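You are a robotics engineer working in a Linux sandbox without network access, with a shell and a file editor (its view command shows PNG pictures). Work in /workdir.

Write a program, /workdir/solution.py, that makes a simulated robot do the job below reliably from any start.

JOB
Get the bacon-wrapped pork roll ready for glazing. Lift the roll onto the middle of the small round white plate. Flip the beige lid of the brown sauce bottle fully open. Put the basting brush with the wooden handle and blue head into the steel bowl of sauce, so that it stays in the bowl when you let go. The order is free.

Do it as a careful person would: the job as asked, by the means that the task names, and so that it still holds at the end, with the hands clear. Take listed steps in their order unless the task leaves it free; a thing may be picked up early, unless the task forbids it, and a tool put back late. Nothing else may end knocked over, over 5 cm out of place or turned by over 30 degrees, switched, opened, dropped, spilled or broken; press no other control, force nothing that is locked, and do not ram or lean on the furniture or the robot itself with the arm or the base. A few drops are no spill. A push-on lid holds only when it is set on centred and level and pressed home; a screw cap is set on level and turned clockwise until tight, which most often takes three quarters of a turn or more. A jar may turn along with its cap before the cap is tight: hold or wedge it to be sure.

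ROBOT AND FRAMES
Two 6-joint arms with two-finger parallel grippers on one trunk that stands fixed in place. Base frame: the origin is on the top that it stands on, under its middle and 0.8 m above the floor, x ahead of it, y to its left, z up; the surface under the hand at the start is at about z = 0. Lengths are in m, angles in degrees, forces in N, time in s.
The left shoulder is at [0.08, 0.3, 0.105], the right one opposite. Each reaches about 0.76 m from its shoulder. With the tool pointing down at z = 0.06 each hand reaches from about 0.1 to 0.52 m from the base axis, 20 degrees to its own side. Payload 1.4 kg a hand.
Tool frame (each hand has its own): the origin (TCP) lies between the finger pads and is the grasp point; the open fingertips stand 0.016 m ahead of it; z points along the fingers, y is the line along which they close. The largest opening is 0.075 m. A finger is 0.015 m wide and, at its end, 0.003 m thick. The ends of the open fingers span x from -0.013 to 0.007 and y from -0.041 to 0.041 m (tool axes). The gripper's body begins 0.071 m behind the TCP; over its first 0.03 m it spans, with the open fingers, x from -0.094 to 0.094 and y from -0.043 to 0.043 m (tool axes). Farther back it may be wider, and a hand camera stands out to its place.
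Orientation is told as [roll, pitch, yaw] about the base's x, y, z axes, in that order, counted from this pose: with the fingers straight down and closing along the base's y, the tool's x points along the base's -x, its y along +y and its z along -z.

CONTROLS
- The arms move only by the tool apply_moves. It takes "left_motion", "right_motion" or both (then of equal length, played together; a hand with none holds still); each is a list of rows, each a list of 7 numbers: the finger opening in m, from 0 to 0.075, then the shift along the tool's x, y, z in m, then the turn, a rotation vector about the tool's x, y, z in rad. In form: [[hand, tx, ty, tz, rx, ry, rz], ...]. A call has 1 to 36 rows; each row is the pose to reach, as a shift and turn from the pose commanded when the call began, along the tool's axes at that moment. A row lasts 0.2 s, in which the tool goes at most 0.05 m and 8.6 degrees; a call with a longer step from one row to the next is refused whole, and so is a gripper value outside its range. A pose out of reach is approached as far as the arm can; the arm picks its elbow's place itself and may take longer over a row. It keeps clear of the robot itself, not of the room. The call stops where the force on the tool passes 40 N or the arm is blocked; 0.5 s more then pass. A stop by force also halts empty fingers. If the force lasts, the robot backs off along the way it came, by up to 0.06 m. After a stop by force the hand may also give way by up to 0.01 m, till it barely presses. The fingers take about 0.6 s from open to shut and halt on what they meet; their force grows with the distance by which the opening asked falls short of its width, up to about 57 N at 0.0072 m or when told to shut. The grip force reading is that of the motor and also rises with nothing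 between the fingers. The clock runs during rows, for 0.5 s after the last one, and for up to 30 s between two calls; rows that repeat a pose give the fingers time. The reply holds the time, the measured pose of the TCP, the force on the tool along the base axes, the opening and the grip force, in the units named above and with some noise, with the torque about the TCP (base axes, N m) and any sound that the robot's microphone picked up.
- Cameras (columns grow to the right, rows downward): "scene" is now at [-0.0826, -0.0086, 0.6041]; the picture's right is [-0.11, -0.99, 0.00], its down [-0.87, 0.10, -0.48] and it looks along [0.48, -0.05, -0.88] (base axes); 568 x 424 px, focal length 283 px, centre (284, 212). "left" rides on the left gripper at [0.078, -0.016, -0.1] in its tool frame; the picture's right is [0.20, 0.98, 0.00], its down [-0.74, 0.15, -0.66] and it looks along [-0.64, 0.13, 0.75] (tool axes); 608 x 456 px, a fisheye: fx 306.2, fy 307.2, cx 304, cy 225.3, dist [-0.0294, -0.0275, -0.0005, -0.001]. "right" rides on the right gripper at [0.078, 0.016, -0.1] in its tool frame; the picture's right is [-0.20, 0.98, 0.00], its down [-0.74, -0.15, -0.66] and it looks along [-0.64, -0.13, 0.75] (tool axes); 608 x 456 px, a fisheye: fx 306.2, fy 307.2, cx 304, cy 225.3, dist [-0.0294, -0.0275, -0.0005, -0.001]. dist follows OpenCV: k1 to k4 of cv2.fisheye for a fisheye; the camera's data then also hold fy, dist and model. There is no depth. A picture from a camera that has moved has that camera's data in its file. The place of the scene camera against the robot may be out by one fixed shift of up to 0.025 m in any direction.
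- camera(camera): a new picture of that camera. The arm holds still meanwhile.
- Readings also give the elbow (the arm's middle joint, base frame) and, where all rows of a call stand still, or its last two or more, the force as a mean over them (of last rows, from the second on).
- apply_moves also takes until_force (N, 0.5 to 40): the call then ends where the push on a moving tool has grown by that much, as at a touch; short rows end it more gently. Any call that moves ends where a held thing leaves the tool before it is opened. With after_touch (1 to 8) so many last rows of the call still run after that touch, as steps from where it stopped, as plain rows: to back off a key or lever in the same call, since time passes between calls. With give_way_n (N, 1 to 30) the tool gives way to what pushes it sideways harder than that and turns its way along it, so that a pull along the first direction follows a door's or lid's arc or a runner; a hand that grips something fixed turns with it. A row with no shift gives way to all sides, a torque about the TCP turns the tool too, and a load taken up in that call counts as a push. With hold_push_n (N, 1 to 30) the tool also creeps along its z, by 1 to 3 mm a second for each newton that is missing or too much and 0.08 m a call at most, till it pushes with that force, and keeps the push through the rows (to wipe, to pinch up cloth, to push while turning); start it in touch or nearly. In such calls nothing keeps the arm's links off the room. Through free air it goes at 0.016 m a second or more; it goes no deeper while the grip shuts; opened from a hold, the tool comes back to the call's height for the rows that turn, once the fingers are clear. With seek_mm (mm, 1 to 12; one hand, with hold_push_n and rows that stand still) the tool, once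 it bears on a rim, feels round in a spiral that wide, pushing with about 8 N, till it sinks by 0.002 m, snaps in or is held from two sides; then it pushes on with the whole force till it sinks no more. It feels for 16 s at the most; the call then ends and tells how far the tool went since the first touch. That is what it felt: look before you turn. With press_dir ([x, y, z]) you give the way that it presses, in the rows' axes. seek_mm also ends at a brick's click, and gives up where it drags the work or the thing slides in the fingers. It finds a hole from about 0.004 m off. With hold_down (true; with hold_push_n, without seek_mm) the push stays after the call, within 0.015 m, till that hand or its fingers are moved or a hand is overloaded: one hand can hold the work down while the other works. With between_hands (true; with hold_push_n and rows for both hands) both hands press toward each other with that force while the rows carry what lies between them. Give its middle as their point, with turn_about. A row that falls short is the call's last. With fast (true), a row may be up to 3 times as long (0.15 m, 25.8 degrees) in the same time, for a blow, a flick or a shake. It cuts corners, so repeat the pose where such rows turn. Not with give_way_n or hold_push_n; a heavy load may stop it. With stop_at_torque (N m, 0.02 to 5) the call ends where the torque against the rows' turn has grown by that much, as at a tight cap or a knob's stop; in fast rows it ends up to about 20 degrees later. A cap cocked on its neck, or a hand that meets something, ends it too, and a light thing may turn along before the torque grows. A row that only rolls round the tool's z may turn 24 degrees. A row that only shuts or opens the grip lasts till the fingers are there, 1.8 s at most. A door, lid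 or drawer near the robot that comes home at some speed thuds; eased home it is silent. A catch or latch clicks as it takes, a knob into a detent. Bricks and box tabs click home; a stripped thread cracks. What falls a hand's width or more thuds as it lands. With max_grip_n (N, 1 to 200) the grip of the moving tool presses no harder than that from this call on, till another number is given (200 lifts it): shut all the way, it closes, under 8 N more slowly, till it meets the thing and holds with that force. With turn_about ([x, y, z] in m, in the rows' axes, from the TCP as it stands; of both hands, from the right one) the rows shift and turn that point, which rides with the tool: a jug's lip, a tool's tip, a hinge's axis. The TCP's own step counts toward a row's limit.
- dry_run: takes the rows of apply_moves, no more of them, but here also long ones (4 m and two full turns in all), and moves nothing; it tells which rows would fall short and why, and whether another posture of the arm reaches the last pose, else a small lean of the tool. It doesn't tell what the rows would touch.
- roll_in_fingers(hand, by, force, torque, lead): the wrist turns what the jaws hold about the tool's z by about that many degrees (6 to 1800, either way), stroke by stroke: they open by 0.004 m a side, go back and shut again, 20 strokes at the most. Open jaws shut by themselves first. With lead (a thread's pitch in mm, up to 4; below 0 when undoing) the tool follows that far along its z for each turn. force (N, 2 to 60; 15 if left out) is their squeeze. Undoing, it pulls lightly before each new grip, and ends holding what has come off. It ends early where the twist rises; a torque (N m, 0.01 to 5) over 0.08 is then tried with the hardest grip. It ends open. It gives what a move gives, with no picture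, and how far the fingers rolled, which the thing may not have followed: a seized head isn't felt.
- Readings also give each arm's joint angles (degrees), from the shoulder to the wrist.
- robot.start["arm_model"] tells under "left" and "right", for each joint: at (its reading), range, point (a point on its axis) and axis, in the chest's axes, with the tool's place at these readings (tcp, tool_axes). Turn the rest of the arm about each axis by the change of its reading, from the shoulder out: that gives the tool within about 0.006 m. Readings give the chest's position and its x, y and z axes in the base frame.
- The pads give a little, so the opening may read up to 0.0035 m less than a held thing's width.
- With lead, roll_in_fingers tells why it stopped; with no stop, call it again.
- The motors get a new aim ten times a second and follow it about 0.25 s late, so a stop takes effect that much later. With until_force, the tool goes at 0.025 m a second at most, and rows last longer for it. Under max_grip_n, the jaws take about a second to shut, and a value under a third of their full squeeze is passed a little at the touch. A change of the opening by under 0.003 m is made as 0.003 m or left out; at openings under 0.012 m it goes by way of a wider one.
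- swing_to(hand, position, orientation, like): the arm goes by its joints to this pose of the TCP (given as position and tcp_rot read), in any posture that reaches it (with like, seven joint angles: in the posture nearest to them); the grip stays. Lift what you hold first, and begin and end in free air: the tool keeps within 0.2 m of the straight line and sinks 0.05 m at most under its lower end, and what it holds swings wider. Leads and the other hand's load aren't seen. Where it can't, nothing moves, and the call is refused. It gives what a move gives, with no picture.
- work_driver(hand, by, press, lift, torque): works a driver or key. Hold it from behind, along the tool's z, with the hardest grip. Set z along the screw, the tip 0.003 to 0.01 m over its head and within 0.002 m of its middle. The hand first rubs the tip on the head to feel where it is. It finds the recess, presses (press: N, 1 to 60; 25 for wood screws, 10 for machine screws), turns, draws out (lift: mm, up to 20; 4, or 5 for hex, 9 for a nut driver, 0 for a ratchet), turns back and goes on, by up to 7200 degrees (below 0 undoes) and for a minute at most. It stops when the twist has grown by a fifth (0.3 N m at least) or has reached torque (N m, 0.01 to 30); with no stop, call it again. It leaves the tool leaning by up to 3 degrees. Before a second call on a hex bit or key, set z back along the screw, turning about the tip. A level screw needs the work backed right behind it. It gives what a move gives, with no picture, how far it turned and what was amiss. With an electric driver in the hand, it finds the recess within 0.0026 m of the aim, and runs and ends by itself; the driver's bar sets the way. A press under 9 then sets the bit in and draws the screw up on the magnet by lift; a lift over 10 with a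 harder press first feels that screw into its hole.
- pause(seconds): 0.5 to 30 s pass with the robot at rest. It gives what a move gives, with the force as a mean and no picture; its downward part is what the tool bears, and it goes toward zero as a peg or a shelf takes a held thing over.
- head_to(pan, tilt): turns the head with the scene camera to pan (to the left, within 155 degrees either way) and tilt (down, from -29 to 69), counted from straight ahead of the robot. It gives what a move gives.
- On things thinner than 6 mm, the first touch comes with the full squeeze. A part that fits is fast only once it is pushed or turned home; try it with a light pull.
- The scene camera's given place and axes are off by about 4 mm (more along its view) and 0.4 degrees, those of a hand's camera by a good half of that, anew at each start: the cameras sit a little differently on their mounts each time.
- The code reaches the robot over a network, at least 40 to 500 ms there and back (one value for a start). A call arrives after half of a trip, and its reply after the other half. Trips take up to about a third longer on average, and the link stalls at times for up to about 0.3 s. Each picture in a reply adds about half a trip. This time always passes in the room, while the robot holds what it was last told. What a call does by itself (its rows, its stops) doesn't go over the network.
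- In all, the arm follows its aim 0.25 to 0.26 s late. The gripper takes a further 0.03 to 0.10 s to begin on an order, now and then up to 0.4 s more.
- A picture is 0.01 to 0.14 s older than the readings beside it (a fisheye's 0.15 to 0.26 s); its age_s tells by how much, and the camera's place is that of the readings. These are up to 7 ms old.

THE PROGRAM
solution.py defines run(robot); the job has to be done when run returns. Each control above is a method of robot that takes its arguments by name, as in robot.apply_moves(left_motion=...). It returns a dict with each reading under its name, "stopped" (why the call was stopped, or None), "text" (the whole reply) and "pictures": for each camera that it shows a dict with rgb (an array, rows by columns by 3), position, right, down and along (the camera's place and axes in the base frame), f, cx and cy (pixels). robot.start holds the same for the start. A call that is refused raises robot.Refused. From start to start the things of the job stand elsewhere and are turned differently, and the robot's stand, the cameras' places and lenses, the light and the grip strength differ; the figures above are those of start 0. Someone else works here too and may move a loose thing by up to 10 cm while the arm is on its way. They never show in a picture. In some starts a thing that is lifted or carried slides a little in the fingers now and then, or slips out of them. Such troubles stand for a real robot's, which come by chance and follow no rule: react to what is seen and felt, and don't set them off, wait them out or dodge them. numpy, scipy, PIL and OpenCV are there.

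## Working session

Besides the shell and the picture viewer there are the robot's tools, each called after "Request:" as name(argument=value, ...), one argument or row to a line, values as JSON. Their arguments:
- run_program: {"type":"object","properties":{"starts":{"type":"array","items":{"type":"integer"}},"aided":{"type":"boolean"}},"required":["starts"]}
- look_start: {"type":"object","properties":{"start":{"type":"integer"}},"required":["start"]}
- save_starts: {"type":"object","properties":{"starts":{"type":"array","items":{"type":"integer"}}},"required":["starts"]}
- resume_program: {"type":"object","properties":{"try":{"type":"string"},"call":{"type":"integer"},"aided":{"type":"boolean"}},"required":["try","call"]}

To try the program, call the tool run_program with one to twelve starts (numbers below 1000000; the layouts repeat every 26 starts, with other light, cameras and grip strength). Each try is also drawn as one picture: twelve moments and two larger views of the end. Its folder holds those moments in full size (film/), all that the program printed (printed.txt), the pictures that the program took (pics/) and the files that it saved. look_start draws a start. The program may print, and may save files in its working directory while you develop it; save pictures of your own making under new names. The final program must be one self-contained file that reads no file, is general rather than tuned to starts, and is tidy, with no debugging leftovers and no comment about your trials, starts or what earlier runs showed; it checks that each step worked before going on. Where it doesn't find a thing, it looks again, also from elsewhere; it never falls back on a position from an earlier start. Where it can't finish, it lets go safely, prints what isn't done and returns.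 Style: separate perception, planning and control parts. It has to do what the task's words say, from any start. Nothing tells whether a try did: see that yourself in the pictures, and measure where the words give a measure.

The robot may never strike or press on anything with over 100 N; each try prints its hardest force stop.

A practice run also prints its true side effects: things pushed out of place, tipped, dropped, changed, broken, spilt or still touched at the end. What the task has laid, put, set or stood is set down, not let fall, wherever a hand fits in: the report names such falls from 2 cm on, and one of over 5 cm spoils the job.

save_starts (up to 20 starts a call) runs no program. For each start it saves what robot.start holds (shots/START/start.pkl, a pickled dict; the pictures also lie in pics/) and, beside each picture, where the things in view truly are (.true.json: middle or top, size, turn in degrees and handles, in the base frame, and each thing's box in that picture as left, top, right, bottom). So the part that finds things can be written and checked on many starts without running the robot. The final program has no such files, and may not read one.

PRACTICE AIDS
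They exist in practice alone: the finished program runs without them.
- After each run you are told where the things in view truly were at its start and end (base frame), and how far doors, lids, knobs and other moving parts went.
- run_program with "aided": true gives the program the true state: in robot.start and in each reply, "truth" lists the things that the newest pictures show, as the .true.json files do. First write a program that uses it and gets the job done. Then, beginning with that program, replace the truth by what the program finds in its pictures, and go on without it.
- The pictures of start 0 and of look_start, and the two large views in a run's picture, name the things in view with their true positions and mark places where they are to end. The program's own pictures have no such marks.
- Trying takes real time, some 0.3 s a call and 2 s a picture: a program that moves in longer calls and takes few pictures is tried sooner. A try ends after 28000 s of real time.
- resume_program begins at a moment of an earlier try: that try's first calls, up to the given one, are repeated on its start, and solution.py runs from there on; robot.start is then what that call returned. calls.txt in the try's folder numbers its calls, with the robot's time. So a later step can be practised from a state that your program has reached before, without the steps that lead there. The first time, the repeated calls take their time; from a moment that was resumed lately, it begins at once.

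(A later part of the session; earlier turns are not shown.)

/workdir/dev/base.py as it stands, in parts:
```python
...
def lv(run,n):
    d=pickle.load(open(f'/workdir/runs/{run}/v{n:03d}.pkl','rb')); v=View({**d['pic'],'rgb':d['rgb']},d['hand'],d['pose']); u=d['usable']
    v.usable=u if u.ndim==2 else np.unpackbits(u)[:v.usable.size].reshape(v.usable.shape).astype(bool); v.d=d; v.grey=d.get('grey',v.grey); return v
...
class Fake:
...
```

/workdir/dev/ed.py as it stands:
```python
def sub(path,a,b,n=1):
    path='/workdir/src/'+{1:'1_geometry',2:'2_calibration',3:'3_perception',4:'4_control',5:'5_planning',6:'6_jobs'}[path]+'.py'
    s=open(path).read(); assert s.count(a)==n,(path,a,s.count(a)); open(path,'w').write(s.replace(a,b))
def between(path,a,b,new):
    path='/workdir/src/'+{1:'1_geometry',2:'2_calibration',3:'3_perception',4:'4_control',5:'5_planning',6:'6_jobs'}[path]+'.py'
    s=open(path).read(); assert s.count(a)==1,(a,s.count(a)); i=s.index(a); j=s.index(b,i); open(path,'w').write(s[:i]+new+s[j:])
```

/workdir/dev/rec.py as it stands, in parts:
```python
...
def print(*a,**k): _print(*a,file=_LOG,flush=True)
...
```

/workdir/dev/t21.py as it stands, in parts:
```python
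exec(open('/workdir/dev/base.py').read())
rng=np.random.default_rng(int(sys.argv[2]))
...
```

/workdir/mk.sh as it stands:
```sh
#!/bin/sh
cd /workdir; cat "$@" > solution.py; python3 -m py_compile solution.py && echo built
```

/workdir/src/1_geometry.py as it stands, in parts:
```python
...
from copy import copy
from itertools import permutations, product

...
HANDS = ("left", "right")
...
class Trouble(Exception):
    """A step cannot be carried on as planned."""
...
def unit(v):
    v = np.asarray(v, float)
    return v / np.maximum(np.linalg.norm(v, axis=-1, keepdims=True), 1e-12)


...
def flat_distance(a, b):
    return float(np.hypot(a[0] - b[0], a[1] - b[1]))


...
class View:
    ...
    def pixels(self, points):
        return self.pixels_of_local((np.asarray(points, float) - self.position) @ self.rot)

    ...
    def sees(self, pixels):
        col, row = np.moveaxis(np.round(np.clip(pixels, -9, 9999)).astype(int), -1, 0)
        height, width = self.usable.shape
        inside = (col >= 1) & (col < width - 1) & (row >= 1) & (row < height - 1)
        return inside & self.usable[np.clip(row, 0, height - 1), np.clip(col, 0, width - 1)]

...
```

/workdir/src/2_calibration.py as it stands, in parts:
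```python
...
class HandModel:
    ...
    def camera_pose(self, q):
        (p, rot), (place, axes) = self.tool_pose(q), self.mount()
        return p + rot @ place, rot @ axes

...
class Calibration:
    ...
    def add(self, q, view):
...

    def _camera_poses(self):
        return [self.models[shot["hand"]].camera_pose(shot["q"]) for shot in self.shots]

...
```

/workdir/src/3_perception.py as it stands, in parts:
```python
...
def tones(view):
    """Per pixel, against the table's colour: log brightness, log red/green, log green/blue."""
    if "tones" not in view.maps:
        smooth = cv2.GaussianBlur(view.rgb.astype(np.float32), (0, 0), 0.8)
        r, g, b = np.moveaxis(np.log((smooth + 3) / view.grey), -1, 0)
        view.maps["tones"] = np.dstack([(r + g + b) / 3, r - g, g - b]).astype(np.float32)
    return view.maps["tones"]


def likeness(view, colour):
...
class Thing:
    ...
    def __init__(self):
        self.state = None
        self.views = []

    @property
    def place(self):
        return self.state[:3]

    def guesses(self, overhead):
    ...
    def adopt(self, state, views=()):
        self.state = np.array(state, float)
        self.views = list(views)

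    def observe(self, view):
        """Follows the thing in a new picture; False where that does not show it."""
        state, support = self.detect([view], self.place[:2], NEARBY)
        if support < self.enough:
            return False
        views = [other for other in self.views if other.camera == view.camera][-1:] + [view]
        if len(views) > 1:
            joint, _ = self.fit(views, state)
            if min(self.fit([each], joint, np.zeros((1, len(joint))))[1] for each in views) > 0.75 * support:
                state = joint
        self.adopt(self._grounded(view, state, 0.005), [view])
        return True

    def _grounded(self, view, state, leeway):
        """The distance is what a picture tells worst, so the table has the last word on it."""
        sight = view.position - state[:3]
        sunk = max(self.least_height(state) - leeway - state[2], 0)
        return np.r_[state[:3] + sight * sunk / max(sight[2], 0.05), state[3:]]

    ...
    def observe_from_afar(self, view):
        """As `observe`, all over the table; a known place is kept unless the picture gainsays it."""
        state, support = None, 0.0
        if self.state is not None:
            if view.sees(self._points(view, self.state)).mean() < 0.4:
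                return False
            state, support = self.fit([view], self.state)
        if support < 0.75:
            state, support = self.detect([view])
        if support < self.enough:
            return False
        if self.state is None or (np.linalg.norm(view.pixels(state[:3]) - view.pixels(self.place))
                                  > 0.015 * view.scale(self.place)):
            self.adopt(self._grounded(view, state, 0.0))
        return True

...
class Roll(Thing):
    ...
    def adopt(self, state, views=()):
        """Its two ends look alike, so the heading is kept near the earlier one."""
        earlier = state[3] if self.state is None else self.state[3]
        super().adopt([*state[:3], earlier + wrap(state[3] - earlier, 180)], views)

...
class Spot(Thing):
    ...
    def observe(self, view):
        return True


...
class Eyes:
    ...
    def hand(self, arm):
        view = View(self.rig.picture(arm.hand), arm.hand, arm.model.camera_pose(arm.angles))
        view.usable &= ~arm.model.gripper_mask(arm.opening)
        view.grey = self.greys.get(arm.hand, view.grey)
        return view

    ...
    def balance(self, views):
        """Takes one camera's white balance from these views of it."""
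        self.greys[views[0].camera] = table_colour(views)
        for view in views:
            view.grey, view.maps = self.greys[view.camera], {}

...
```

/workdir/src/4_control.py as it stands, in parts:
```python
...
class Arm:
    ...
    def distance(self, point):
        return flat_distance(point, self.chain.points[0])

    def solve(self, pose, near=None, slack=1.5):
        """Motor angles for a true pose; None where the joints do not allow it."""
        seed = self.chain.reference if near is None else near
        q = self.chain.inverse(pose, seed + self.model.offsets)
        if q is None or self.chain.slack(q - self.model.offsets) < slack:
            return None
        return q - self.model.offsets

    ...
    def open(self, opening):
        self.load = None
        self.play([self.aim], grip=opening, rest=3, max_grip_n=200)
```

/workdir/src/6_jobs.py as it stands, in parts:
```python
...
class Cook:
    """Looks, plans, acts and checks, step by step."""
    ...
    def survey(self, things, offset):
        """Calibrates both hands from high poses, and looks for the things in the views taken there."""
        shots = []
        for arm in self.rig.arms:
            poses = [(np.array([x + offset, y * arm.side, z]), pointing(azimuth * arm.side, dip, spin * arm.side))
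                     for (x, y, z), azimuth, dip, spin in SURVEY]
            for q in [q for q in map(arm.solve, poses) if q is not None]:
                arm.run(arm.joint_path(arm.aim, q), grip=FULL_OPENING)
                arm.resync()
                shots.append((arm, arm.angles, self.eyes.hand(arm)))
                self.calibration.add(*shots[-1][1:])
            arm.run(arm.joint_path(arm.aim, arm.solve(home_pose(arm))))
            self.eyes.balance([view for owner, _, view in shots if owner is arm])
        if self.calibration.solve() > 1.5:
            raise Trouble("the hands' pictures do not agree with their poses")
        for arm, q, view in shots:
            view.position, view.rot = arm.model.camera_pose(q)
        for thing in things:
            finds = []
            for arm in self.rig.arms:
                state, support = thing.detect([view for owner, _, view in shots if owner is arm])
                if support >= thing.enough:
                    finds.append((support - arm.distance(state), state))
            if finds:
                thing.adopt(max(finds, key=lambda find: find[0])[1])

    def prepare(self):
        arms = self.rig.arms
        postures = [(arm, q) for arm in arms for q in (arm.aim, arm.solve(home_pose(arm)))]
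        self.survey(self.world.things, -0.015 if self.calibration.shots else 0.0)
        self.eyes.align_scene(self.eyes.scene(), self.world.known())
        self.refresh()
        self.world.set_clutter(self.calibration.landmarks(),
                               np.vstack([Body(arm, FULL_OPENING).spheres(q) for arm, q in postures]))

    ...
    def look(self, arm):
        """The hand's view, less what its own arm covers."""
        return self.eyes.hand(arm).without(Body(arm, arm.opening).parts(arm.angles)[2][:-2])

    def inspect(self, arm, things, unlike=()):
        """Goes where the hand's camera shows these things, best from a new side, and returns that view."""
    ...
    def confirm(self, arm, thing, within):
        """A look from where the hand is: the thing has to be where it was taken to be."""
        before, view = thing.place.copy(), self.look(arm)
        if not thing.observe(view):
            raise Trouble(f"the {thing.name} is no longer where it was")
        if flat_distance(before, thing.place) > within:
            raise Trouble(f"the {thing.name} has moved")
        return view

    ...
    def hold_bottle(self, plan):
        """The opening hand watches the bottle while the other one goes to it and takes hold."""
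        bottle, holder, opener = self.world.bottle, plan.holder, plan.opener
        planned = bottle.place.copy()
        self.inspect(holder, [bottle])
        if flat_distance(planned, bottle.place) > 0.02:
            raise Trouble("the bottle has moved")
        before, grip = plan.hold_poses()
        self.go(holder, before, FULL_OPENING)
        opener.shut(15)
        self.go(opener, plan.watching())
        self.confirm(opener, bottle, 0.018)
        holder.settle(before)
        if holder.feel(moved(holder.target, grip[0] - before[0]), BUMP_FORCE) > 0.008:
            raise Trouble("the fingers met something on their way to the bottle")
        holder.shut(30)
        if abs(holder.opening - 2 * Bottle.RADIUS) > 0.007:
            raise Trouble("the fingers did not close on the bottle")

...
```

```bash
cd /workdir && cat > dev/t22.py <<'E'
exec(open('/workdir/dev/base.py').read())
def layout(s): return [0,-.1,-.05][(s%26)%3]
for s in map(int,sys.argv[2:]):
    c=Cook(Fake(s)); cal=c.calibration; V=[lv(f'{sys.argv[1]}_start{s}',k) for k in range(1,15)]
    o=np.array([0,layout(s),0]); T=dict(plate=o+[.38,-.02,.019],bowl=o+[.44,-.185,.053],roll=o+[.438,.284,.043],brush=o+[.251,-.171,.022],bottle=o+[.239,.1,.19])
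    for v in V: cal.add(v.d['q'],v)
    for h in HANDS: c.eyes.balance([v for v in V if v.camera==h])
    def detect():
        for v in V: v.position,v.rot=c.rig.models[v.camera].camera_pose(v.d['q'])
        return {t.name:[t.detect([v for v in V if v.camera==h]) for h in HANDS] for t in c.world.things}
    def rep(F): return ' '.join(f"{n[:3]}({min(f[0][1],f[1][1]):.1f}){((f[0][0][:3]-f[1][0][:3])*1000).round().astype(int).tolist()}".replace(' ','') for n,f in F.items() if f[0][0] is not None and f[1][0] is not None)
    m=cal.solve(); F=detect(); print(s,'pairs',len(cal.pairs),'cross',sum(cal.shots[p[0]]['hand']!=cal.shots[p[1]]['hand'] for p in cal.pairs),round(m,2),rep(F))
    for n,f in F.items():
        if min(f[0][1],f[1][1])>.65 and flat_distance(f[0][0],f[1][0])<.05:
            R=[[(k,unit((f[j][0][:3]-v.position)@v.rot)) for k,v in enumerate(V) if v.camera==h and v.sees(v.pixels(f[j][0][:3]))] for j,h in enumerate(HANDS)]
            for (i,a),(j,b) in product(*R): cal.pairs.append((i,j,a[None],b[None]))
    t=time.time(); m=cal.solve(); t=time.time()-t; F=detect(); print('   tied',round(t,1),round(m,2),rep(F),'bottle err',[((f[0][:3]-T['bottle'])*1000).round().tolist() for f in F['bottle']],flush=True)
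E
sleep 20; (python3 dev/t22.py 028 50 41 42 43 45 46 > /tmp/m1.txt & python3 dev/t22.py 028 44 47 48 49 51 25 > /tmp/m2.txt; wait); cat /tmp/m1.txt /tmp/m2.txt
```

```text
50 pairs 43 cross 3 0.39 pla(0.7)[-18,5,2] bow(0.6)[-17,7,3] rol(0.9)[-24,-3,4] bru(1.0)[-19,3,2] bot(0.9)[-18,3,2]
   tied 0.7 0.38 pla(0.7)[0,2,0] bow(0.6)[1,4,2] rol(0.9)[-3,-6,3] bru(1.0)[-2,1,1] bot(0.9)[1,1,1] bottle err [[-0.0, 8.0, -2.0], [-1.0, 7.0, -3.0]]
41 pairs 57 cross 16 0.51 pla(0.6)[-16,-3,3] bow(0.5)[-9,-14,-3] rol(0.8)[-17,-8,3] bru(0.8)[-19,-5,8] bot(0.8)[-15,1,3]
   tied 0.7 0.49 pla(0.6)[-2,-4,1] bow(0.5)[6,-14,-6] rol(0.8)[-2,-7,1] bru(0.8)[-5,-5,6] bot(0.8)[0,0,2] bottle err [[-8.0, 5.0, -2.0], [-8.0, 5.0, -3.0]]
42 pairs 63 cross 22 0.34 pla(0.8)[-1,2,3] bow(0.4)[0,4,1] rol(0.7)[5,-20,-2] bru(0.6)[-1,-1,1] bot(0.9)[1,1,1]
   tied 0.8 0.35 pla(0.8)[-1,3,3] bow(0.4)[0,4,1] rol(0.7)[4,-18,-3] bru(0.6)[-1,0,1] bot(0.9)[0,1,1] bottle err [[7.0, 2.0, -4.0], [8.0, 1.0, -4.0]]
43 pairs 67 cross 25 0.46 pla(0.7)[-9,0,5] bow(0.5)[-7,1,4] rol(0.8)[-8,-5,2] bru(0.8)[-10,-1,5] bot(0.9)[-6,-2,2]
   tied 0.7 0.44 pla(0.7)[-3,0,5] bow(0.5)[-1,3,4] rol(0.8)[-2,-1,1] bru(0.8)[-2,-1,1] bot(0.9)[0,-2,2] bottle err [[3.0, 6.0, -3.0], [3.0, 8.0, -5.0]]
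45 pairs 65 cross 24 0.48 pla(0.7)[-7,3,4] bow(0.3)[1,-6,-6] rol(0.8)[-2,7,-2] bru(0.5)[-9,8,6] bot(0.8)[-4,5,0]
   tied 2.2 0.4 pla(0.7)[-3,5,3] bow(0.4)[1,-8,-3] rol(0.8)[1,7,-2] bru(0.5)[-7,3,10] bot(0.8)[0,7,1] bottle err [[-9.0, 7.0, 1.0], [-9.0, 0.0, -0.0]]
46 pairs 66 cross 24 0.43 pla(0.7)[-7,0,5] bow(0.4)[0,-8,-2] rol(0.7)[1,-23,-5] bru(0.7)[-9,0,8] bot(0.8)[-4,-2,0]
   tied 2.3 0.43 pla(0.7)[-3,2,5] bow(0.4)[3,-3,-1] rol(0.7)[3,-21,-4] bru(0.7)[-2,-1,4] bot(0.8)[-1,-1,0] bottle err [[11.0, 0.0, -4.0], [12.0, 1.0, -4.0]]
44 pairs 50 cross 9 0.48 pla(0.6)[-11,-8,1] bow(0.4)[-8,-9,0] rol(0.7)[-12,-40,-2] bru(0.9)[-10,-8,2] bot(0.8)[-12,-8,0]
   tied 0.8 0.48 pla(0.7)[-2,-9,2] bow(0.5)[0,-9,2] rol(0.8)[-6,-12,1] bru(0.9)[-1,-9,2] bot(0.8)[-2,-8,0] bottle err [[-1.0, -5.0, -2.0], [0.0, 3.0, -3.0]]
47 pairs 53 cross 11 0.45 pla(0.7)[-9,-5,2] bow(0.5)[-8,-8,4] rol(0.8)[-6,-5,-3] bru(0.8)[-10,-9,2] bot(0.8)[-7,-2,0]
   tied 0.6 0.44 pla(0.7)[-1,-4,2] bow(0.5)[1,-6,3] rol(0.8)[0,-3,-3] bru(0.8)[-2,-8,2] bot(0.8)[1,-1,0] bottle err [[-4.0, -1.0, -4.0], [-4.0, 1.0, -4.0]]
48 pairs 78 cross 36 0.44 pla(0.7)[-2,5,5] bow(0.4)[1,3,1] rol(0.8)[-2,4,0] bru(0.6)[-2,7,4] bot(0.8)[0,6,1]
   tied 0.6 0.44 pla(0.7)[-2,4,5] bow(0.4)[-26,475,-2] rol(0.9)[-1,3,-1] bru(0.5)[-3,7,4] bot(0.9)[0,5,1] bottle err [[9.0, 3.0, -2.0], [9.0, -2.0, -3.0]]
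49 pairs 66 cross 24 0.42 pla(0.7)[-4,0,5] bow(0.4)[-1,-5,3] rol(0.8)[-4,0,2] bru(0.7)[-4,-3,5] bot(0.8)[-2,-6,2]
   tied 2.2 0.42 pla(0.7)[-2,-1,5] bow(0.5)[1,-6,2] rol(0.8)[-3,-1,2] bru(0.7)[-3,0,5] bot(0.8)[0,-6,2] bottle err [[4.0, -0.0, -6.0], [4.0, 6.0, -7.0]]
51 pairs 60 cross 21 0.5 pla(0.7)[0,-3,5] bow(0.4)[5,-10,0] rol(0.8)[1,-1,-2] bru(0.6)[-3,-2,9] bot(0.8)[1,-3,0]
   tied 0.5 0.5 pla(0.7)[-2,-4,5] bow(0.4)[2,-11,0] rol(0.8)[1,-3,-2] bru(0.6)[-5,-3,9] bot(0.8)[0,-3,0] bottle err [[-0.0, -2.0, -2.0], [-1.0, 2.0, -1.0]]
25 pairs 68 cross 26 0.42 pla(0.8)[-2,-3,6] bow(0.5)[-1,0,6] rol(0.9)[1,2,-3] bru(0.6)[-4,0,9] bot(0.9)[0,-2,1]
   tied 0.3 0.39 pla(0.8)[-2,-4,5] bow(0.4)[-3,-1,6] rol(0.9)[1,0,-3] bru(0.6)[-5,-3,8] bot(0.9)[0,-2,0] bottle err [[0.0, -2.0, -3.0], [1.0, 1.0, -4.0]]
```

```bash
cd /workdir && python3 - <<'E'
exec(open('dev/ed.py').read())
sub(1,'from itertools import permutations, product','from itertools import combinations, permutations, product')
sub(2,'''    def _camera_poses(self):
''','''    def tie(self, places):
        """Adds that the hands mean the same point by these places, one for each hand."""
        hands = [shot["hand"] for shot in self.shots]
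        rays = [unit((places[hand] - p) @ rot)[None] for hand, (p, rot) in zip(hands, self._camera_poses())]
        self.pairs += [(a, b, rays[a], rays[b]) for a, b in combinations(range(len(rays)), 2)
                       if hands[a] != hands[b] and min(rays[a][0, 2], rays[b][0, 2]) > 0.5]

    def _camera_poses(self):
''')
between(6,'''        if self.calibration.solve() > 1.5:''','''    def prepare''','''        for finds in self.locate(things, shots):
            places = {arm.hand: state[:3] for arm, state, _ in finds}
            if len(places) == 2 and flat_distance(*places.values()) < 0.05:
                self.calibration.tie(places)
        for thing, finds in zip(things, self.locate(things, shots)):
            if finds:
                thing.adopt(max(finds, key=lambda find: find[2] - find[0].distance(find[1]))[1])

    def locate(self, things, shots):
        """Solves the calibration; then for each thing the arms that see it, with state and support."""
        if self.calibration.solve() > 1.5:
            raise Trouble("the hands' pictures do not agree with their poses")
        for arm, q, view in shots:
            view.position, view.rot = arm.model.camera_pose(q)
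        views = {arm: [view for owner, _, view in shots if owner is arm] for arm in self.rig.arms}
        finds = [[(arm, *thing.detect(views[arm])) for arm in views] for thing in things]
        return [[find for find in each if find[2] >= thing.enough] for thing, each in zip(things, finds)]

''')
sub(3,'''        self.state = None
        self.views = []

    @property
    def place''','''        self.state = None
        self.views = []
        self.sightings = {}  # where each hand has seen it last
        self.drift = 0.0     # how far it had moved at the newest sighting

    @property
    def place''')
sub(3,'''        self.adopt(self._grounded(view, state, 0.005), [view])
        return True
''','''        self.drift = flat_distance(self.sightings.get(view.camera, self.place), state)
        self.adopt(self._grounded(view, state, 0.005), [view])
        self.sightings[view.camera] = self.place
        return True
''')
sub(3,'''        if support < 0.75:
            state, support = self.detect([view])
        if support < self.enough:
''','''        if support < 0.75:
            found, better = self.detect([view])
            jump = 0.0 if found is None or self.state is None else flat_distance(found, self.place)
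            if better - min(jump, 0.25) > max(support, self.enough):
                state, support = found, better
        if support < self.enough:
''')
between(6,'''        before, view = thing.place.copy(), self.look(arm)''','''        return view

    def check_load''','''        view = self.look(arm)
        if not thing.observe(view):
            raise Trouble(f"the {thing.name} is no longer where it was")
        if thing.drift > within:
            raise Trouble(f"the {thing.name} has moved")
''')
sub(6,'''        planned = bottle.place.copy()
        self.inspect(holder, [bottle])
        if flat_distance(planned, bottle.place) > 0.02:
''','''        self.inspect(holder, [bottle])
        if bottle.drift > 0.02:
''')
E
sed -n '/^class Bottle/,/^class Spot/p' src/3_perception.py
```

```text
class Bottle(Thing):
    """State: the middle of the seam under its lid."""

    name = "bottle"
    RADIUS, HEIGHT = 0.03, 0.187
    CAP_RADIUS, CAP_HEIGHT, LID_HEIGHT, TAB_HEIGHT = 0.021, 0.018, 0.007, 0.0055
    PROFILE = ((-0.165, -0.055, -0.045, -0.035, -0.025, -0.019),
               (0.03, 0.03, 0.029, 0.0265, 0.0225, 0.019))
    SHAPE = beads([0, 0, -0.16], [0, 0, -0.01], 0.03, 7)
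    spread = (0.02, 0.02, 0.004)

    def __init__(self):
        super().__init__()
        self.tab = 0.0    # heading from the cap's middle to the lid's tab
        self.angle = 0.0  # how far the lid is open

    def adopt(self, state, views=()):
        """It shifts a little while it is worked on, so earlier views are not kept."""
        super().adopt(state)

    def gap(self, spheres):
        return min(column_gap(spheres, self.place - 0.02 * UP, self.RADIUS),
                   column_gap(spheres, self.place, self.CAP_RADIUS),
                   sphere_gap(spheres, self.lid_spheres(self.angle)))

    def guesses(self, overhead):
        beige = overhead.colour(BEIGE, self.HEIGHT - 0.005)
        cap = overhead.ring(beige, 0, 0.7 * self.CAP_RADIUS) - 0.7 * overhead.ring(beige, 0.03, 0.04)
        shoulder = overhead.ring(overhead.colour(BROWN, self.HEIGHT - 0.06), 0, 0.7 * self.RADIUS)
        return [(x, y, self.HEIGHT) for x, y, _ in overhead.peaks([cap * shoulder])]

    def loops(self, view, state):
        toward = view.position - state[:3]
        z = np.linspace(-0.15, -0.022, 20)
        radius = np.interp(z, *self.PROFILE)
        flare = np.gradient(radius, z) * (toward[2] - z)
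        half = np.arccos(np.clip((radius + flare) / np.hypot(*toward[:2]), -1, 1))
        body = np.c_[np.r_[half, -half[::-1]], np.r_[radius, radius[::-1]], np.r_[z, z[::-1]]]
        half = np.arccos(min(1.0, self.CAP_RADIUS / np.hypot(*toward[:2])))
        z = np.linspace(-self.CAP_HEIGHT, 0, 10)[1:]
        cap = np.c_[np.r_[np.full(9, half), np.arcsin(np.linspace(0.95, -0.95, 22)) * half / (np.pi / 2), np.full(9, -half)],
                    np.full(40, self.CAP_RADIUS), np.r_[z[::-1], np.full(22, -self.CAP_HEIGHT), z]]
        loops = []
        for (a, r, z), colour in ((body.T, BROWN + BEIGE + TEAL), (cap.T, BEIGE)):
            a = a + np.arctan2(toward[1], toward[0])
            loops.append((state[:3] + np.c_[r * np.cos(a), r * np.sin(a), z], colour))
        return loops

    def marks(self, view, state):
        facing = heading(view.position - state[:3])
        arc = np.array([level(facing + off) for off in range(-40, 41, 10)])
        return [(state[:3] + self.CAP_RADIUS * arc - 0.009 * UP, BEIGE),
                (state[:3] + 0.027 * arc - 0.038 * UP, BROWN)]

    def tab_scores(self, view):
        """Per degree of heading: is there a patch beside the shut lid that is lit like its top?"""
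        seam, support = self.fit([view], self.place, np.diag((0.01, 0.01, 0.004)))
        if support < self.enough:
            return np.zeros(360)
        top = seam + self.LID_HEIGHT * UP
        shade = np.median(sample(tones(view), view.pixels(circle(top, 0.012, 12))), axis=0)
        patch = np.mgrid[0.0225:0.026:0.0015, -0.006:0.007:0.002, 0:1].reshape(3, -1).T
        points = np.array([seam + self.TAB_HEIGHT * UP + patch @ turn(UP, h).T for h in range(360)])
        pixels = view.pixels(points)
        unlike = (sample(tones(view), pixels) - shade) / (0.12, 0.05, 0.05)
        sight = view.position - points
        crossing = points + sight * (self.LID_HEIGHT - self.TAB_HEIGHT) / np.maximum(sight[..., 2:], 1e-3)
        visible = view.sees(pixels) & (np.linalg.norm(crossing - top, axis=-1) > self.CAP_RADIUS + 0.001)
        like = (np.exp(-0.5 * (unlike ** 2).sum(-1)) * visible).sum(1) / (visible.sum(1) + 1)
        return visible.mean(1) * (like - np.maximum(np.roll(like, 45), np.roll(like, -45)))

    def find_tab(self, views):
        """Sets the heading of the shut lid's tab; False where the pictures leave it in doubt."""
        scores = ndimage.gaussian_filter1d(sum(self.tab_scores(view) for view in views), 4, mode="wrap")
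        best = scores.argmax()
        rival = scores[np.abs(wrap(np.arange(360) - best)) > 35].max()
        if scores[best] < max(0.25, 2 * rival):
            return False
        self.tab = float(best)
        return True

    def lid_pose(self, angle):
        """At the hinge. Columns: toward the tab, along the hinge, out of the lid's top."""
        return self.place - self.CAP_RADIUS * level(self.tab), turn(UP, self.tab) @ turn([0, 1, 0], -angle)

    def lid_spheres(self, angle):
        disc = np.vstack([circle([self.CAP_RADIUS, 0, 0.003], 0.015, 8), [0.043, 0, 0.003]])
        return placed(np.c_[disc, np.full(9, 0.007)], self.lid_pose(angle))

    def _lid_support(self, view, angle):
        hinge, axes = self.lid_pose(angle)
        middle = hinge + self.CAP_RADIUS * axes[:, 0]
        outline = cylinder_outline(view, middle, middle + self.LID_HEIGHT * axes[:, 2], self.CAP_RADIUS, 24, 2)
        pixels = view.pixels(outline)
        reach = max(2.5, 0.003 * view.scale(middle))
        offsets, found = edge_offsets(view, BEIGE, pixels, outward(pixels), reach)
        seen = view.sees(pixels)
        return (found * seen * np.exp(-(2 * offsets / reach) ** 2)).sum() / max(seen.sum(), 25)

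    def find_lid(self, view):
        """Sets how far the lid is open; False where the picture does not show the lid."""
        angles = np.arange(0, 171, 2)
        scores = [self._lid_support(view, angle) for angle in angles]
        if max(scores) < 0.35:
            return False
        self.angle = float(angles[np.argmax(scores)])
        return True


class Spot(Thing):
```

```bash
cd /workdir && ./mk.sh src/[1-6]_*.py dev/log.py
```

```text
built
```

Request:
run_program(
  starts=[50,44,52,53,54,55,56,57,58,59,60,61],
)

```text
start 50: the program ran to its end; ended at 250 s after 129 calls; force stops 0; side effects: none; picture: runs/030_start50/film.png
truly, at the start (base frame, m): bacon-wrapped pork roll middle [0.438, 0.284, 0.043]; side plate top [0.38, -0.02, 0.006], turned -90.0 degrees; sauce flip lid middle [0.239, 0.1, 0.191], turned to -0.0 degrees (shut 0.0, open 150.0); pastry brush middle [0.251, -0.171, 0.022], turned -92.0 degrees; steel sauce bowl middle [0.44, -0.185, 0.026], turned -90.0 degrees; clear zip bag middle [0.466, 0.287, 0.02], its own corners [[0.355, 0.435, 0.02], [0.329, 0.163, 0.02], [0.578, 0.139, 0.02], [0.604, 0.411, 0.02]], 100% lying open; pounded pork cutlet middle [0.376, -0.386, 0.007]; ham slice middle [0.487, -0.337, 0.003], its own corners [[0.437, -0.287, 0.003], [0.437, -0.387, 0.003], [0.537, -0.387, 0.003], [0.537, -0.287, 0.003]], 100% lying open; white prep tray middle [0.485, -0.39, 0.008], turned -90.0 degrees; tongs middle [0.268, -0.386, 0.015], turned -90.0 degrees; slab of sliced bacon middle [0.354, 0.474, 0.026]; shaker flap middle [0.539, 0.442, 0.167], turned to 62.0 degrees (shut 0.0, open 130.0); black sifter cap middle [0.542, 0.448, 0.145], turned -90.0 degrees; barbecue rub shaker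 middle [0.542, 0.448, 0.086], turned -90.0 degrees; Swiss cheese slice middle [0.487, -0.445, 0.003], its own corners [[0.442, -0.4, 0.003], [0.442, -0.49, 0.003], [0.532, -0.49, 0.003], [0.532, -0.4, 0.003]], 100% lying open; bamboo cutting board middle [0.59, 0.287, 0.01], turned -92.0 degrees
truly, at the end (base frame, m): bacon-wrapped pork roll middle [0.38, -0.022, 0.029]; side plate top [0.38, -0.02, 0.006], turned -90.0 degrees; sauce flip lid middle [0.282, 0.101, 0.195], turned to 150.0 degrees (shut 0.0, open 150.0); pastry brush middle [0.441, -0.129, 0.058], turned -92.0 degrees; steel sauce bowl middle [0.44, -0.185, 0.026], turned -90.0 degrees; tongs middle [0.268, -0.386, 0.015], turned -90.0 degrees; barbecue sauce bottle middle [0.24, 0.1, 0.093], turned -89.0 degrees; pounded pork cutlet middle [0.376, -0.386, 0.007]; slab of sliced bacon middle [0.354, 0.474, 0.026]; clear zip bag middle [0.466, 0.287, 0.02], its own corners [[0.355, 0.435, 0.02], [0.329, 0.162, 0.02], [0.578, 0.139, 0.02], [0.604, 0.412, 0.02]], 100% lying open; shaker flap middle [0.539, 0.442, 0.167], turned to 62.0 degrees (shut 0.0, open 130.0); bacon wrapper middle [0.346, 0.498, 0.018], its own corners [[0.187, 0.54, 0.023], [0.229, 0.368, 0.0], [0.525, 0.465, 0.02], [0.382, 0.596, 0.07]], 99% lying open; black sifter cap middle [0.542, 0.448, 0.145], turned -90.0 degrees; barbecue rub shaker middle [0.542, 0.448, 0.086], turned -90.0 degrees; ham slice middle [0.487, -0.337, 0.003], its own corners [[0.437, -0.287, 0.003], [0.437, -0.387, 0.003], [0.537, -0.387, 0.003], [0.537, -0.287, 0.003]], 100% lying open; white prep tray middle [0.485, -0.39, 0.008], turned -90.0 degrees
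truly, parts that move: sauce flip lid turns from 0 (shut) to 150 (open) degrees: -0 at the start, -0 to 150 on the way, 150 at the end; shaker flap turns from 0 (shut) to 130 (open) degrees: 62 at the start, 62 to 62 on the way, 62 at the end
All three steps are done.

start 44: the program ran to its end; ended at 245 s after 133 calls; force stops 0; side effects: none; picture: runs/030_start44/film.png
truly, at the start (base frame, m): bacon-wrapped pork roll middle [0.438, 0.284, 0.043]; side plate top [0.38, -0.02, 0.006], turned -90.0 degrees; sauce flip lid middle [0.239, 0.1, 0.191], turned to -0.0 degrees (shut 0.0, open 150.0); pastry brush middle [0.251, -0.171, 0.022], turned -92.0 degrees; steel sauce bowl middle [0.44, -0.185, 0.026], turned -90.0 degrees; clear zip bag middle [0.466, 0.287, 0.02], its own corners [[0.355, 0.435, 0.02], [0.329, 0.163, 0.02], [0.578, 0.139, 0.02], [0.604, 0.411, 0.02]], 100% lying open; pounded pork cutlet middle [0.376, -0.386, 0.007]; ham slice middle [0.487, -0.337, 0.003], its own corners [[0.437, -0.287, 0.003], [0.437, -0.387, 0.003], [0.537, -0.387, 0.003], [0.537, -0.287, 0.003]], 100% lying open; white prep tray middle [0.485, -0.39, 0.008], turned -90.0 degrees; tongs middle [0.268, -0.386, 0.015], turned -90.0 degrees; slab of sliced bacon middle [0.354, 0.474, 0.026]; shaker flap middle [0.539, 0.442, 0.167], turned to 62.0 degrees (shut 0.0, open 130.0); black sifter cap middle [0.542, 0.448, 0.145], turned -90.0 degrees; barbecue rub shaker middle [0.542, 0.448, 0.086], turned -90.0 degrees; Swiss cheese slice middle [0.487, -0.445, 0.003], its own corners [[0.442, -0.4, 0.003], [0.442, -0.49, 0.003], [0.532, -0.49, 0.003], [0.532, -0.4, 0.003]], 100% lying open; bamboo cutting board middle [0.59, 0.287, 0.01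], turned -92.0 degrees
truly, at the end (base frame, m): bacon-wrapped pork roll middle [0.379, -0.022, 0.029]; side plate top [0.38, -0.02, 0.006], turned -90.0 degrees; sauce flip lid middle [0.283, 0.101, 0.195], turned to 150.0 degrees (shut 0.0, open 150.0); pastry brush middle [0.441, -0.13, 0.057], turned -92.0 degrees; steel sauce bowl middle [0.44, -0.185, 0.026], turned -90.0 degrees; tongs middle [0.268, -0.386, 0.015], turned -90.0 degrees; barbecue sauce bottle middle [0.242, 0.101, 0.093], turned -89.0 degrees; pounded pork cutlet middle [0.376, -0.386, 0.007]; slab of sliced bacon middle [0.354, 0.474, 0.026]; shaker flap middle [0.539, 0.442, 0.167], turned to 62.0 degrees (shut 0.0, open 130.0); bacon wrapper middle [0.346, 0.498, 0.018], its own corners [[0.187, 0.54, 0.023], [0.229, 0.368, 0.0], [0.525, 0.465, 0.02], [0.382, 0.596, 0.07]], 99% lying open; clear zip bag middle [0.466, 0.287, 0.02], its own corners [[0.354, 0.435, 0.02], [0.329, 0.162, 0.02], [0.578, 0.139, 0.02], [0.603, 0.412, 0.02]], 100% lying open; black sifter cap middle [0.542, 0.448, 0.145], turned -90.0 degrees; barbecue rub shaker middle [0.542, 0.448, 0.086], turned -90.0 degrees; ham slice middle [0.487, -0.337, 0.003], its own corners [[0.437, -0.287, 0.003], [0.437, -0.387, 0.003], [0.537, -0.387, 0.003], [0.537, -0.287, 0.003]], 100% lying open; white prep tray middle [0.485, -0.39, 0.008], turned -90.0 degrees
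truly, parts that move: sauce flip lid turns from 0 (shut) to 150 (open) degrees: -0 at the start, -0 to 150 on the way, 150 at the end; shaker flap turns from 0 (shut) to 130 (open) degrees: 62 at the start, 62 to 62 on the way, 62 at the end
All three steps are done.

start 52: the program ran to its end; ended at 251 s after 130 calls; force stops 0; side effects: none; picture: runs/030_start52/film.png
truly, at the start (base frame, m): bacon-wrapped pork roll middle [0.438, 0.284, 0.043]; side plate top [0.38, -0.02, 0.006], turned -90.0 degrees; sauce flip lid middle [0.239, 0.1, 0.191], turned to -0.0 degrees (shut 0.0, open 150.0); pastry brush middle [0.251, -0.171, 0.022], turned -92.0 degrees; steel sauce bowl middle [0.44, -0.185, 0.026], turned -90.0 degrees; clear zip bag middle [0.466, 0.287, 0.02], its own corners [[0.355, 0.435, 0.02], [0.329, 0.163, 0.02], [0.578, 0.139, 0.02], [0.604, 0.411, 0.02]], 100% lying open; pounded pork cutlet middle [0.376, -0.386, 0.007]; ham slice middle [0.487, -0.337, 0.003], its own corners [[0.437, -0.287, 0.003], [0.437, -0.387, 0.003], [0.537, -0.387, 0.003], [0.537, -0.287, 0.003]], 100% lying open; white prep tray middle [0.485, -0.39, 0.008], turned -90.0 degrees; tongs middle [0.268, -0.386, 0.015], turned -90.0 degrees; slab of sliced bacon middle [0.354, 0.474, 0.026]; shaker flap middle [0.539, 0.442, 0.167], turned to 62.0 degrees (shut 0.0, open 130.0); black sifter cap middle [0.542, 0.448, 0.145], turned -90.0 degrees; barbecue rub shaker middle [0.542, 0.448, 0.086], turned -90.0 degrees; Swiss cheese slice middle [0.487, -0.445, 0.003], its own corners [[0.442, -0.4, 0.003], [0.442, -0.49, 0.003], [0.532, -0.49, 0.003], [0.532, -0.4, 0.003]], 100% lying open; bamboo cutting board middle [0.59, 0.287, 0.01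], turned -92.0 degrees
truly, at the end (base frame, m): bacon-wrapped pork roll middle [0.38, -0.024, 0.029]; side plate top [0.38, -0.02, 0.006], turned -90.0 degrees; sauce flip lid middle [0.281, 0.1, 0.195], turned to 149.3 degrees (shut 0.0, open 150.0); pastry brush middle [0.44, -0.13, 0.057], turned -89.0 degrees; steel sauce bowl middle [0.44, -0.185, 0.026], turned -90.0 degrees; tongs middle [0.268, -0.386, 0.015], turned -90.0 degrees; barbecue sauce bottle middle [0.24, 0.1, 0.093], turned -90.0 degrees; pounded pork cutlet middle [0.376, -0.386, 0.007]; slab of sliced bacon middle [0.354, 0.474, 0.026]; bacon wrapper middle [0.346, 0.498, 0.018], its own corners [[0.187, 0.54, 0.023], [0.229, 0.368, 0.0], [0.525, 0.465, 0.02], [0.382, 0.596, 0.07]], 99% lying open; clear zip bag middle [0.465, 0.287, 0.02], its own corners [[0.355, 0.436, 0.02], [0.327, 0.163, 0.02], [0.576, 0.138, 0.02], [0.604, 0.41, 0.02]], 100% lying open; black sifter cap middle [0.542, 0.448, 0.145], turned -90.0 degrees; ham slice middle [0.487, -0.337, 0.003], its own corners [[0.437, -0.287, 0.003], [0.437, -0.387, 0.003], [0.537, -0.387, 0.003], [0.537, -0.287, 0.003]], 100% lying open; barbecue rub shaker middle [0.542, 0.448, 0.086], turned -90.0 degrees; white prep tray middle [0.485, -0.39, 0.008], turned -90.0 degrees; Swiss cheese slice middle [0.487, -0.445, 0.003], its own corners [[0.442, -0.4, 0.003], [0.442, -0.49, 0.003], [0.532, -0.49, 0.003], [0.532, -0.4, 0.003]], 100% lying open
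truly, parts that move: sauce flip lid turns from 0 (shut) to 150 (open) degrees: -0 at the start, -0 to 149.3 on the way, 149.3 at the end; shaker flap turns from 0 (shut) to 130 (open) degrees: 62 at the start, 62 to 62 on the way, 62 at the end
All three steps are done.

start 53: the program ran to its end; ended at 245 s after 125 calls; force stops 0; side effects: none; picture: runs/030_start53/film.png
truly, at the start (base frame, m): bacon-wrapped pork roll middle [0.438, 0.184, 0.043]; side plate top [0.38, -0.12, 0.006], turned -90.0 degrees; sauce flip lid middle [0.239, 0.0, 0.191], turned to -0.0 degrees (shut 0.0, open 150.0); pastry brush middle [0.251, -0.271, 0.022], turned -92.0 degrees; steel sauce bowl middle [0.44, -0.285, 0.026], turned -90.0 degrees; slab of sliced bacon middle [0.354, 0.374, 0.026]; black sifter cap middle [0.542, 0.348, 0.145], turned -90.0 degrees; barbecue rub shaker middle [0.542, 0.348, 0.086], turned -90.0 degrees; bacon wrapper middle [0.346, 0.398, 0.018], its own corners [[0.187, 0.44, 0.023], [0.229, 0.268, 0.0], [0.525, 0.365, 0.02], [0.382, 0.496, 0.07]], 99% lying open; clear zip bag middle [0.466, 0.187, 0.02], its own corners [[0.355, 0.335, 0.02], [0.329, 0.063, 0.02], [0.578, 0.039, 0.02], [0.604, 0.311, 0.02]], 100% lying open; ham slice middle [0.487, -0.437, 0.003], its own corners [[0.437, -0.387, 0.003], [0.437, -0.487, 0.003], [0.537, -0.487, 0.003], [0.537, -0.387, 0.003]], 100% lying open; side plate middle [0.38, -0.12, 0.01], turned -90.0 degrees; pounded pork cutlet middle [0.376, -0.486, 0.007]; white prep tray middle [0.485, -0.49, 0.008], turned -90.0 degrees; tongs middle [0.268, -0.486, 0.015], turned -90.0 degrees; bamboo cutting board middle [0.59, 0.187, 0.01], turned -92.0 degrees
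truly, at the end (base frame, m): bacon-wrapped pork roll middle [0.376, -0.12, 0.029]; side plate top [0.38, -0.12, 0.006], turned -90.0 degrees; sauce flip lid middle [0.28, 0.002, 0.195], turned to 150.0 degrees (shut 0.0, open 150.0); pastry brush middle [0.439, -0.227, 0.059], turned -89.0 degrees; steel sauce bowl middle [0.44, -0.285, 0.026], turned -90.0 degrees; slab of sliced bacon middle [0.354, 0.374, 0.026]; bacon wrapper middle [0.346, 0.398, 0.018], its own corners [[0.187, 0.44, 0.023], [0.229, 0.268, 0.0], [0.525, 0.365, 0.02], [0.382, 0.496, 0.07]], 99% lying open; shaker flap middle [0.539, 0.342, 0.167], turned to 62.0 degrees (shut 0.0, open 130.0); tongs middle [0.268, -0.486, 0.015], turned -90.0 degrees; black sifter cap middle [0.542, 0.348, 0.145], turned -90.0 degrees; pounded pork cutlet middle [0.376, -0.486, 0.007]; barbecue rub shaker middle [0.542, 0.348, 0.086], turned -90.0 degrees; side plate middle [0.38, -0.12, 0.01], turned -90.0 degrees; clear zip bag middle [0.466, 0.187, 0.02], its own corners [[0.355, 0.335, 0.02], [0.329, 0.063, 0.02], [0.578, 0.039, 0.02], [0.604, 0.311, 0.02]], 100% lying open; ham slice middle [0.487, -0.437, 0.003], its own corners [[0.437, -0.387, 0.003], [0.437, -0.487, 0.003], [0.537, -0.487, 0.003], [0.537, -0.387, 0.003]], 100% lying open; barbecue sauce bottle middle [0.239, 0.001, 0.093], turned -89.0 degrees
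truly, parts that move: sauce flip lid turns from 0 (shut) to 150 (open) degrees: -0 at the start, -0 to 150 on the way, 150 at the end; shaker flap turns from 0 (shut) to 130 (open) degrees: 62 at the start, 62 to 62 on the way, 62 at the end
All three steps are done.

start 54: the program ran to its end; ended at 237 s after 132 calls; force stops 0; side effects: none; picture: runs/030_start54/film.png
truly, at the start (base frame, m): bacon-wrapped pork roll middle [0.438, 0.234, 0.043]; side plate top [0.38, -0.07, 0.006], turned -90.0 degrees; sauce flip lid middle [0.239, 0.05, 0.191], turned to -0.0 degrees (shut 0.0, open 150.0); pastry brush middle [0.251, -0.221, 0.022], turned -92.0 degrees; steel sauce bowl middle [0.44, -0.235, 0.026], turned -90.0 degrees; clear zip bag middle [0.466, 0.237, 0.02], its own corners [[0.355, 0.385, 0.02], [0.329, 0.113, 0.02], [0.578, 0.089, 0.02], [0.604, 0.361, 0.02]], 100% lying open; slab of sliced bacon middle [0.354, 0.424, 0.026]; shaker flap middle [0.539, 0.392, 0.167], turned to 62.0 degrees (shut 0.0, open 130.0); black sifter cap middle [0.542, 0.398, 0.145], turned -90.0 degrees; ham slice middle [0.487, -0.387, 0.003], its own corners [[0.437, -0.337, 0.003], [0.437, -0.437, 0.003], [0.537, -0.437, 0.003], [0.537, -0.337, 0.003]], 100% lying open; barbecue rub shaker middle [0.542, 0.398, 0.086], turned -90.0 degrees; pounded pork cutlet middle [0.376, -0.436, 0.007]; bacon wrapper middle [0.346, 0.448, 0.018], its own corners [[0.187, 0.49, 0.023], [0.229, 0.318, 0.0], [0.525, 0.415, 0.02], [0.382, 0.546, 0.07]], 99% lying open; white prep tray middle [0.485, -0.44, 0.008], turned -90.0 degrees; tongs middle [0.268, -0.436, 0.015], turned -90.0 degrees; bamboo cutting board middle [0.59, 0.237, 0.01], turned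 -92.0 degrees
truly, at the end (base frame, m): bacon-wrapped pork roll middle [0.38, -0.075, 0.029]; side plate top [0.38, -0.07, 0.006], turned -90.0 degrees; sauce flip lid middle [0.282, 0.05, 0.195], turned to 150.0 degrees (shut 0.0, open 150.0); pastry brush middle [0.44, -0.182, 0.056], turned -90.0 degrees; steel sauce bowl middle [0.44, -0.235, 0.026], turned -90.0 degrees; slab of sliced bacon middle [0.354, 0.424, 0.026]; tongs middle [0.268, -0.436, 0.015], turned -90.0 degrees; bacon wrapper middle [0.346, 0.448, 0.018], its own corners [[0.187, 0.49, 0.023], [0.229, 0.318, 0.0], [0.525, 0.415, 0.02], [0.382, 0.546, 0.07]], 99% lying open; shaker flap middle [0.539, 0.392, 0.167], turned to 62.0 degrees (shut 0.0, open 130.0); pounded pork cutlet middle [0.376, -0.436, 0.007]; black sifter cap middle [0.542, 0.398, 0.145], turned -90.0 degrees; barbecue sauce bottle middle [0.241, 0.051, 0.093], turned -91.0 degrees; clear zip bag middle [0.466, 0.237, 0.02], its own corners [[0.355, 0.386, 0.02], [0.327, 0.113, 0.02], [0.576, 0.088, 0.02], [0.604, 0.36, 0.02]], 100% lying open; barbecue rub shaker middle [0.542, 0.398, 0.086], turned -90.0 degrees; ham slice middle [0.487, -0.387, 0.003], its own corners [[0.437, -0.337, 0.003], [0.437, -0.437, 0.003], [0.537, -0.437, 0.003], [0.537, -0.337, 0.003]], 100% lying open; white prep tray middle [0.485, -0.44, 0.008], turned -90.0 degrees
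truly, parts that move: sauce flip lid turns from 0 (shut) to 150 (open) degrees: -0 at the start, -0 to 150 on the way, 150 at the end; shaker flap turns from 0 (shut) to 130 (open) degrees: 62 at the start, 62 to 62 on the way, 62 at the end
All three steps are done.

start 55: the program ran to its end; ended at 266 s after 126 calls; force stops 0; side effects: none; picture: runs/030_start55/film.png
truly, at the start (base frame, m): bacon-wrapped pork roll middle [0.438, 0.284, 0.043]; side plate top [0.38, -0.02, 0.006], turned -90.0 degrees; sauce flip lid middle [0.239, 0.1, 0.191], turned to -0.0 degrees (shut 0.0, open 150.0); pastry brush middle [0.251, -0.171, 0.022], turned -92.0 degrees; steel sauce bowl middle [0.44, -0.185, 0.026], turned -90.0 degrees; clear zip bag middle [0.466, 0.287, 0.02], its own corners [[0.355, 0.435, 0.02], [0.329, 0.163, 0.02], [0.578, 0.139, 0.02], [0.604, 0.411, 0.02]], 100% lying open; pounded pork cutlet middle [0.376, -0.386, 0.007]; ham slice middle [0.487, -0.337, 0.003], its own corners [[0.437, -0.287, 0.003], [0.437, -0.387, 0.003], [0.537, -0.387, 0.003], [0.537, -0.287, 0.003]], 100% lying open; white prep tray middle [0.485, -0.39, 0.008], turned -90.0 degrees; tongs middle [0.268, -0.386, 0.015], turned -90.0 degrees; shaker flap middle [0.539, 0.442, 0.167], turned to 62.0 degrees (shut 0.0, open 130.0); slab of sliced bacon middle [0.354, 0.474, 0.026]; black sifter cap middle [0.542, 0.448, 0.145], turned -90.0 degrees; barbecue rub shaker middle [0.542, 0.448, 0.086], turned -90.0 degrees; Swiss cheese slice middle [0.487, -0.445, 0.003], its own corners [[0.442, -0.4, 0.003], [0.442, -0.49, 0.003], [0.532, -0.49, 0.003], [0.532, -0.4, 0.003]], 100% lying open; bamboo cutting board middle [0.59, 0.287, 0.01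], turned -92.0 degrees
truly, at the end (base frame, m): bacon-wrapped pork roll middle [0.379, -0.022, 0.029]; side plate top [0.38, -0.02, 0.006], turned -90.0 degrees; sauce flip lid middle [0.281, 0.101, 0.195], turned to 150.0 degrees (shut 0.0, open 150.0); pastry brush middle [0.441, -0.131, 0.057], turned -91.0 degrees; steel sauce bowl middle [0.44, -0.185, 0.026], turned -90.0 degrees; tongs middle [0.268, -0.386, 0.015], turned -90.0 degrees; barbecue sauce bottle middle [0.239, 0.101, 0.093], turned -89.0 degrees; pounded pork cutlet middle [0.376, -0.386, 0.007]; slab of sliced bacon middle [0.354, 0.474, 0.026]; clear zip bag middle [0.466, 0.287, 0.02], its own corners [[0.355, 0.435, 0.02], [0.329, 0.163, 0.02], [0.578, 0.139, 0.02], [0.604, 0.411, 0.02]], 100% lying open; shaker flap middle [0.539, 0.442, 0.167], turned to 62.0 degrees (shut 0.0, open 130.0); bacon wrapper middle [0.346, 0.498, 0.018], its own corners [[0.187, 0.54, 0.023], [0.229, 0.368, 0.0], [0.525, 0.465, 0.02], [0.382, 0.596, 0.07]], 99% lying open; black sifter cap middle [0.542, 0.448, 0.145], turned -90.0 degrees; ham slice middle [0.487, -0.337, 0.003], its own corners [[0.437, -0.287, 0.003], [0.437, -0.387, 0.003], [0.537, -0.387, 0.003], [0.537, -0.287, 0.003]], 100% lying open; white prep tray middle [0.485, -0.39, 0.008], turned -90.0 degrees; barbecue rub shaker middle [0.542, 0.448, 0.086], turned -90.0 degrees
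truly, parts that move: sauce flip lid turns from 0 (shut) to 150 (open) degrees: -0 at the start, -0 to 150 on the way, 150 at the end; shaker flap turns from 0 (shut) to 130 (open) degrees: 62 at the start, 62 to 62 on the way, 62 at the end
All three steps are done.

start 56: the program ran to its end; ended at 241 s after 130 calls; force stops 0; side effects: none; picture: runs/030_start56/film.png
truly, at the start (base frame, m): bacon-wrapped pork roll middle [0.438, 0.184, 0.043]; side plate top [0.38, -0.12, 0.006], turned -90.0 degrees; sauce flip lid middle [0.239, 0.0, 0.191], turned to -0.0 degrees (shut 0.0, open 150.0); pastry brush middle [0.251, -0.271, 0.022], turned -92.0 degrees; steel sauce bowl middle [0.44, -0.285, 0.026], turned -90.0 degrees; slab of sliced bacon middle [0.354, 0.374, 0.026]; black sifter cap middle [0.542, 0.348, 0.145], turned -90.0 degrees; barbecue rub shaker middle [0.542, 0.348, 0.086], turned -90.0 degrees; bacon wrapper middle [0.346, 0.398, 0.018], its own corners [[0.187, 0.44, 0.023], [0.229, 0.268, 0.0], [0.525, 0.365, 0.02], [0.382, 0.496, 0.07]], 99% lying open; clear zip bag middle [0.466, 0.187, 0.02], its own corners [[0.355, 0.335, 0.02], [0.329, 0.063, 0.02], [0.578, 0.039, 0.02], [0.604, 0.311, 0.02]], 100% lying open; ham slice middle [0.487, -0.437, 0.003], its own corners [[0.437, -0.387, 0.003], [0.437, -0.487, 0.003], [0.537, -0.487, 0.003], [0.537, -0.387, 0.003]], 100% lying open; side plate middle [0.38, -0.12, 0.01], turned -90.0 degrees; pounded pork cutlet middle [0.376, -0.486, 0.007]; white prep tray middle [0.485, -0.49, 0.008], turned -90.0 degrees; tongs middle [0.268, -0.486, 0.015], turned -90.0 degrees; bamboo cutting board middle [0.59, 0.187, 0.01], turned -92.0 degrees
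truly, at the end (base frame, m): bacon-wrapped pork roll middle [0.376, -0.119, 0.029]; side plate top [0.379, -0.119, 0.006], turned -91.0 degrees; sauce flip lid middle [0.281, 0.001, 0.195], turned to 150.0 degrees (shut 0.0, open 150.0); pastry brush middle [0.439, -0.231, 0.057], turned -89.0 degrees; steel sauce bowl middle [0.44, -0.285, 0.026], turned -90.0 degrees; slab of sliced bacon middle [0.354, 0.374, 0.026]; bacon wrapper middle [0.346, 0.398, 0.018], its own corners [[0.187, 0.44, 0.023], [0.229, 0.268, 0.0], [0.525, 0.365, 0.02], [0.382, 0.496, 0.07]], 99% lying open; shaker flap middle [0.539, 0.342, 0.167], turned to 62.0 degrees (shut 0.0, open 130.0); tongs middle [0.268, -0.486, 0.015], turned -90.0 degrees; black sifter cap middle [0.542, 0.348, 0.145], turned -90.0 degrees; pounded pork cutlet middle [0.376, -0.486, 0.007]; barbecue rub shaker middle [0.542, 0.348, 0.086], turned -90.0 degrees; clear zip bag middle [0.466, 0.187, 0.02], its own corners [[0.354, 0.335, 0.02], [0.328, 0.062, 0.02], [0.577, 0.038, 0.02], [0.603, 0.311, 0.02]], 100% lying open; side plate middle [0.379, -0.119, 0.01], turned -91.0 degrees; ham slice middle [0.487, -0.437, 0.003], its own corners [[0.437, -0.387, 0.003], [0.437, -0.487, 0.003], [0.537, -0.487, 0.003], [0.537, -0.387, 0.003]], 100% lying open; barbecue sauce bottle middle [0.24, 0.0, 0.093], turned -89.0 degrees
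truly, parts that move: sauce flip lid turns from 0 (shut) to 150 (open) degrees: -0 at the start, -0 to 150 on the way, 150 at the end; shaker flap turns from 0 (shut) to 130 (open) degrees: 62 at the start, 62 to 62 on the way, 62 at the end
All three steps are done.

start 57: the program ran to its end; ended at 221 s after 126 calls; force stops 0; side effects: none; picture: runs/030_start57/film.png
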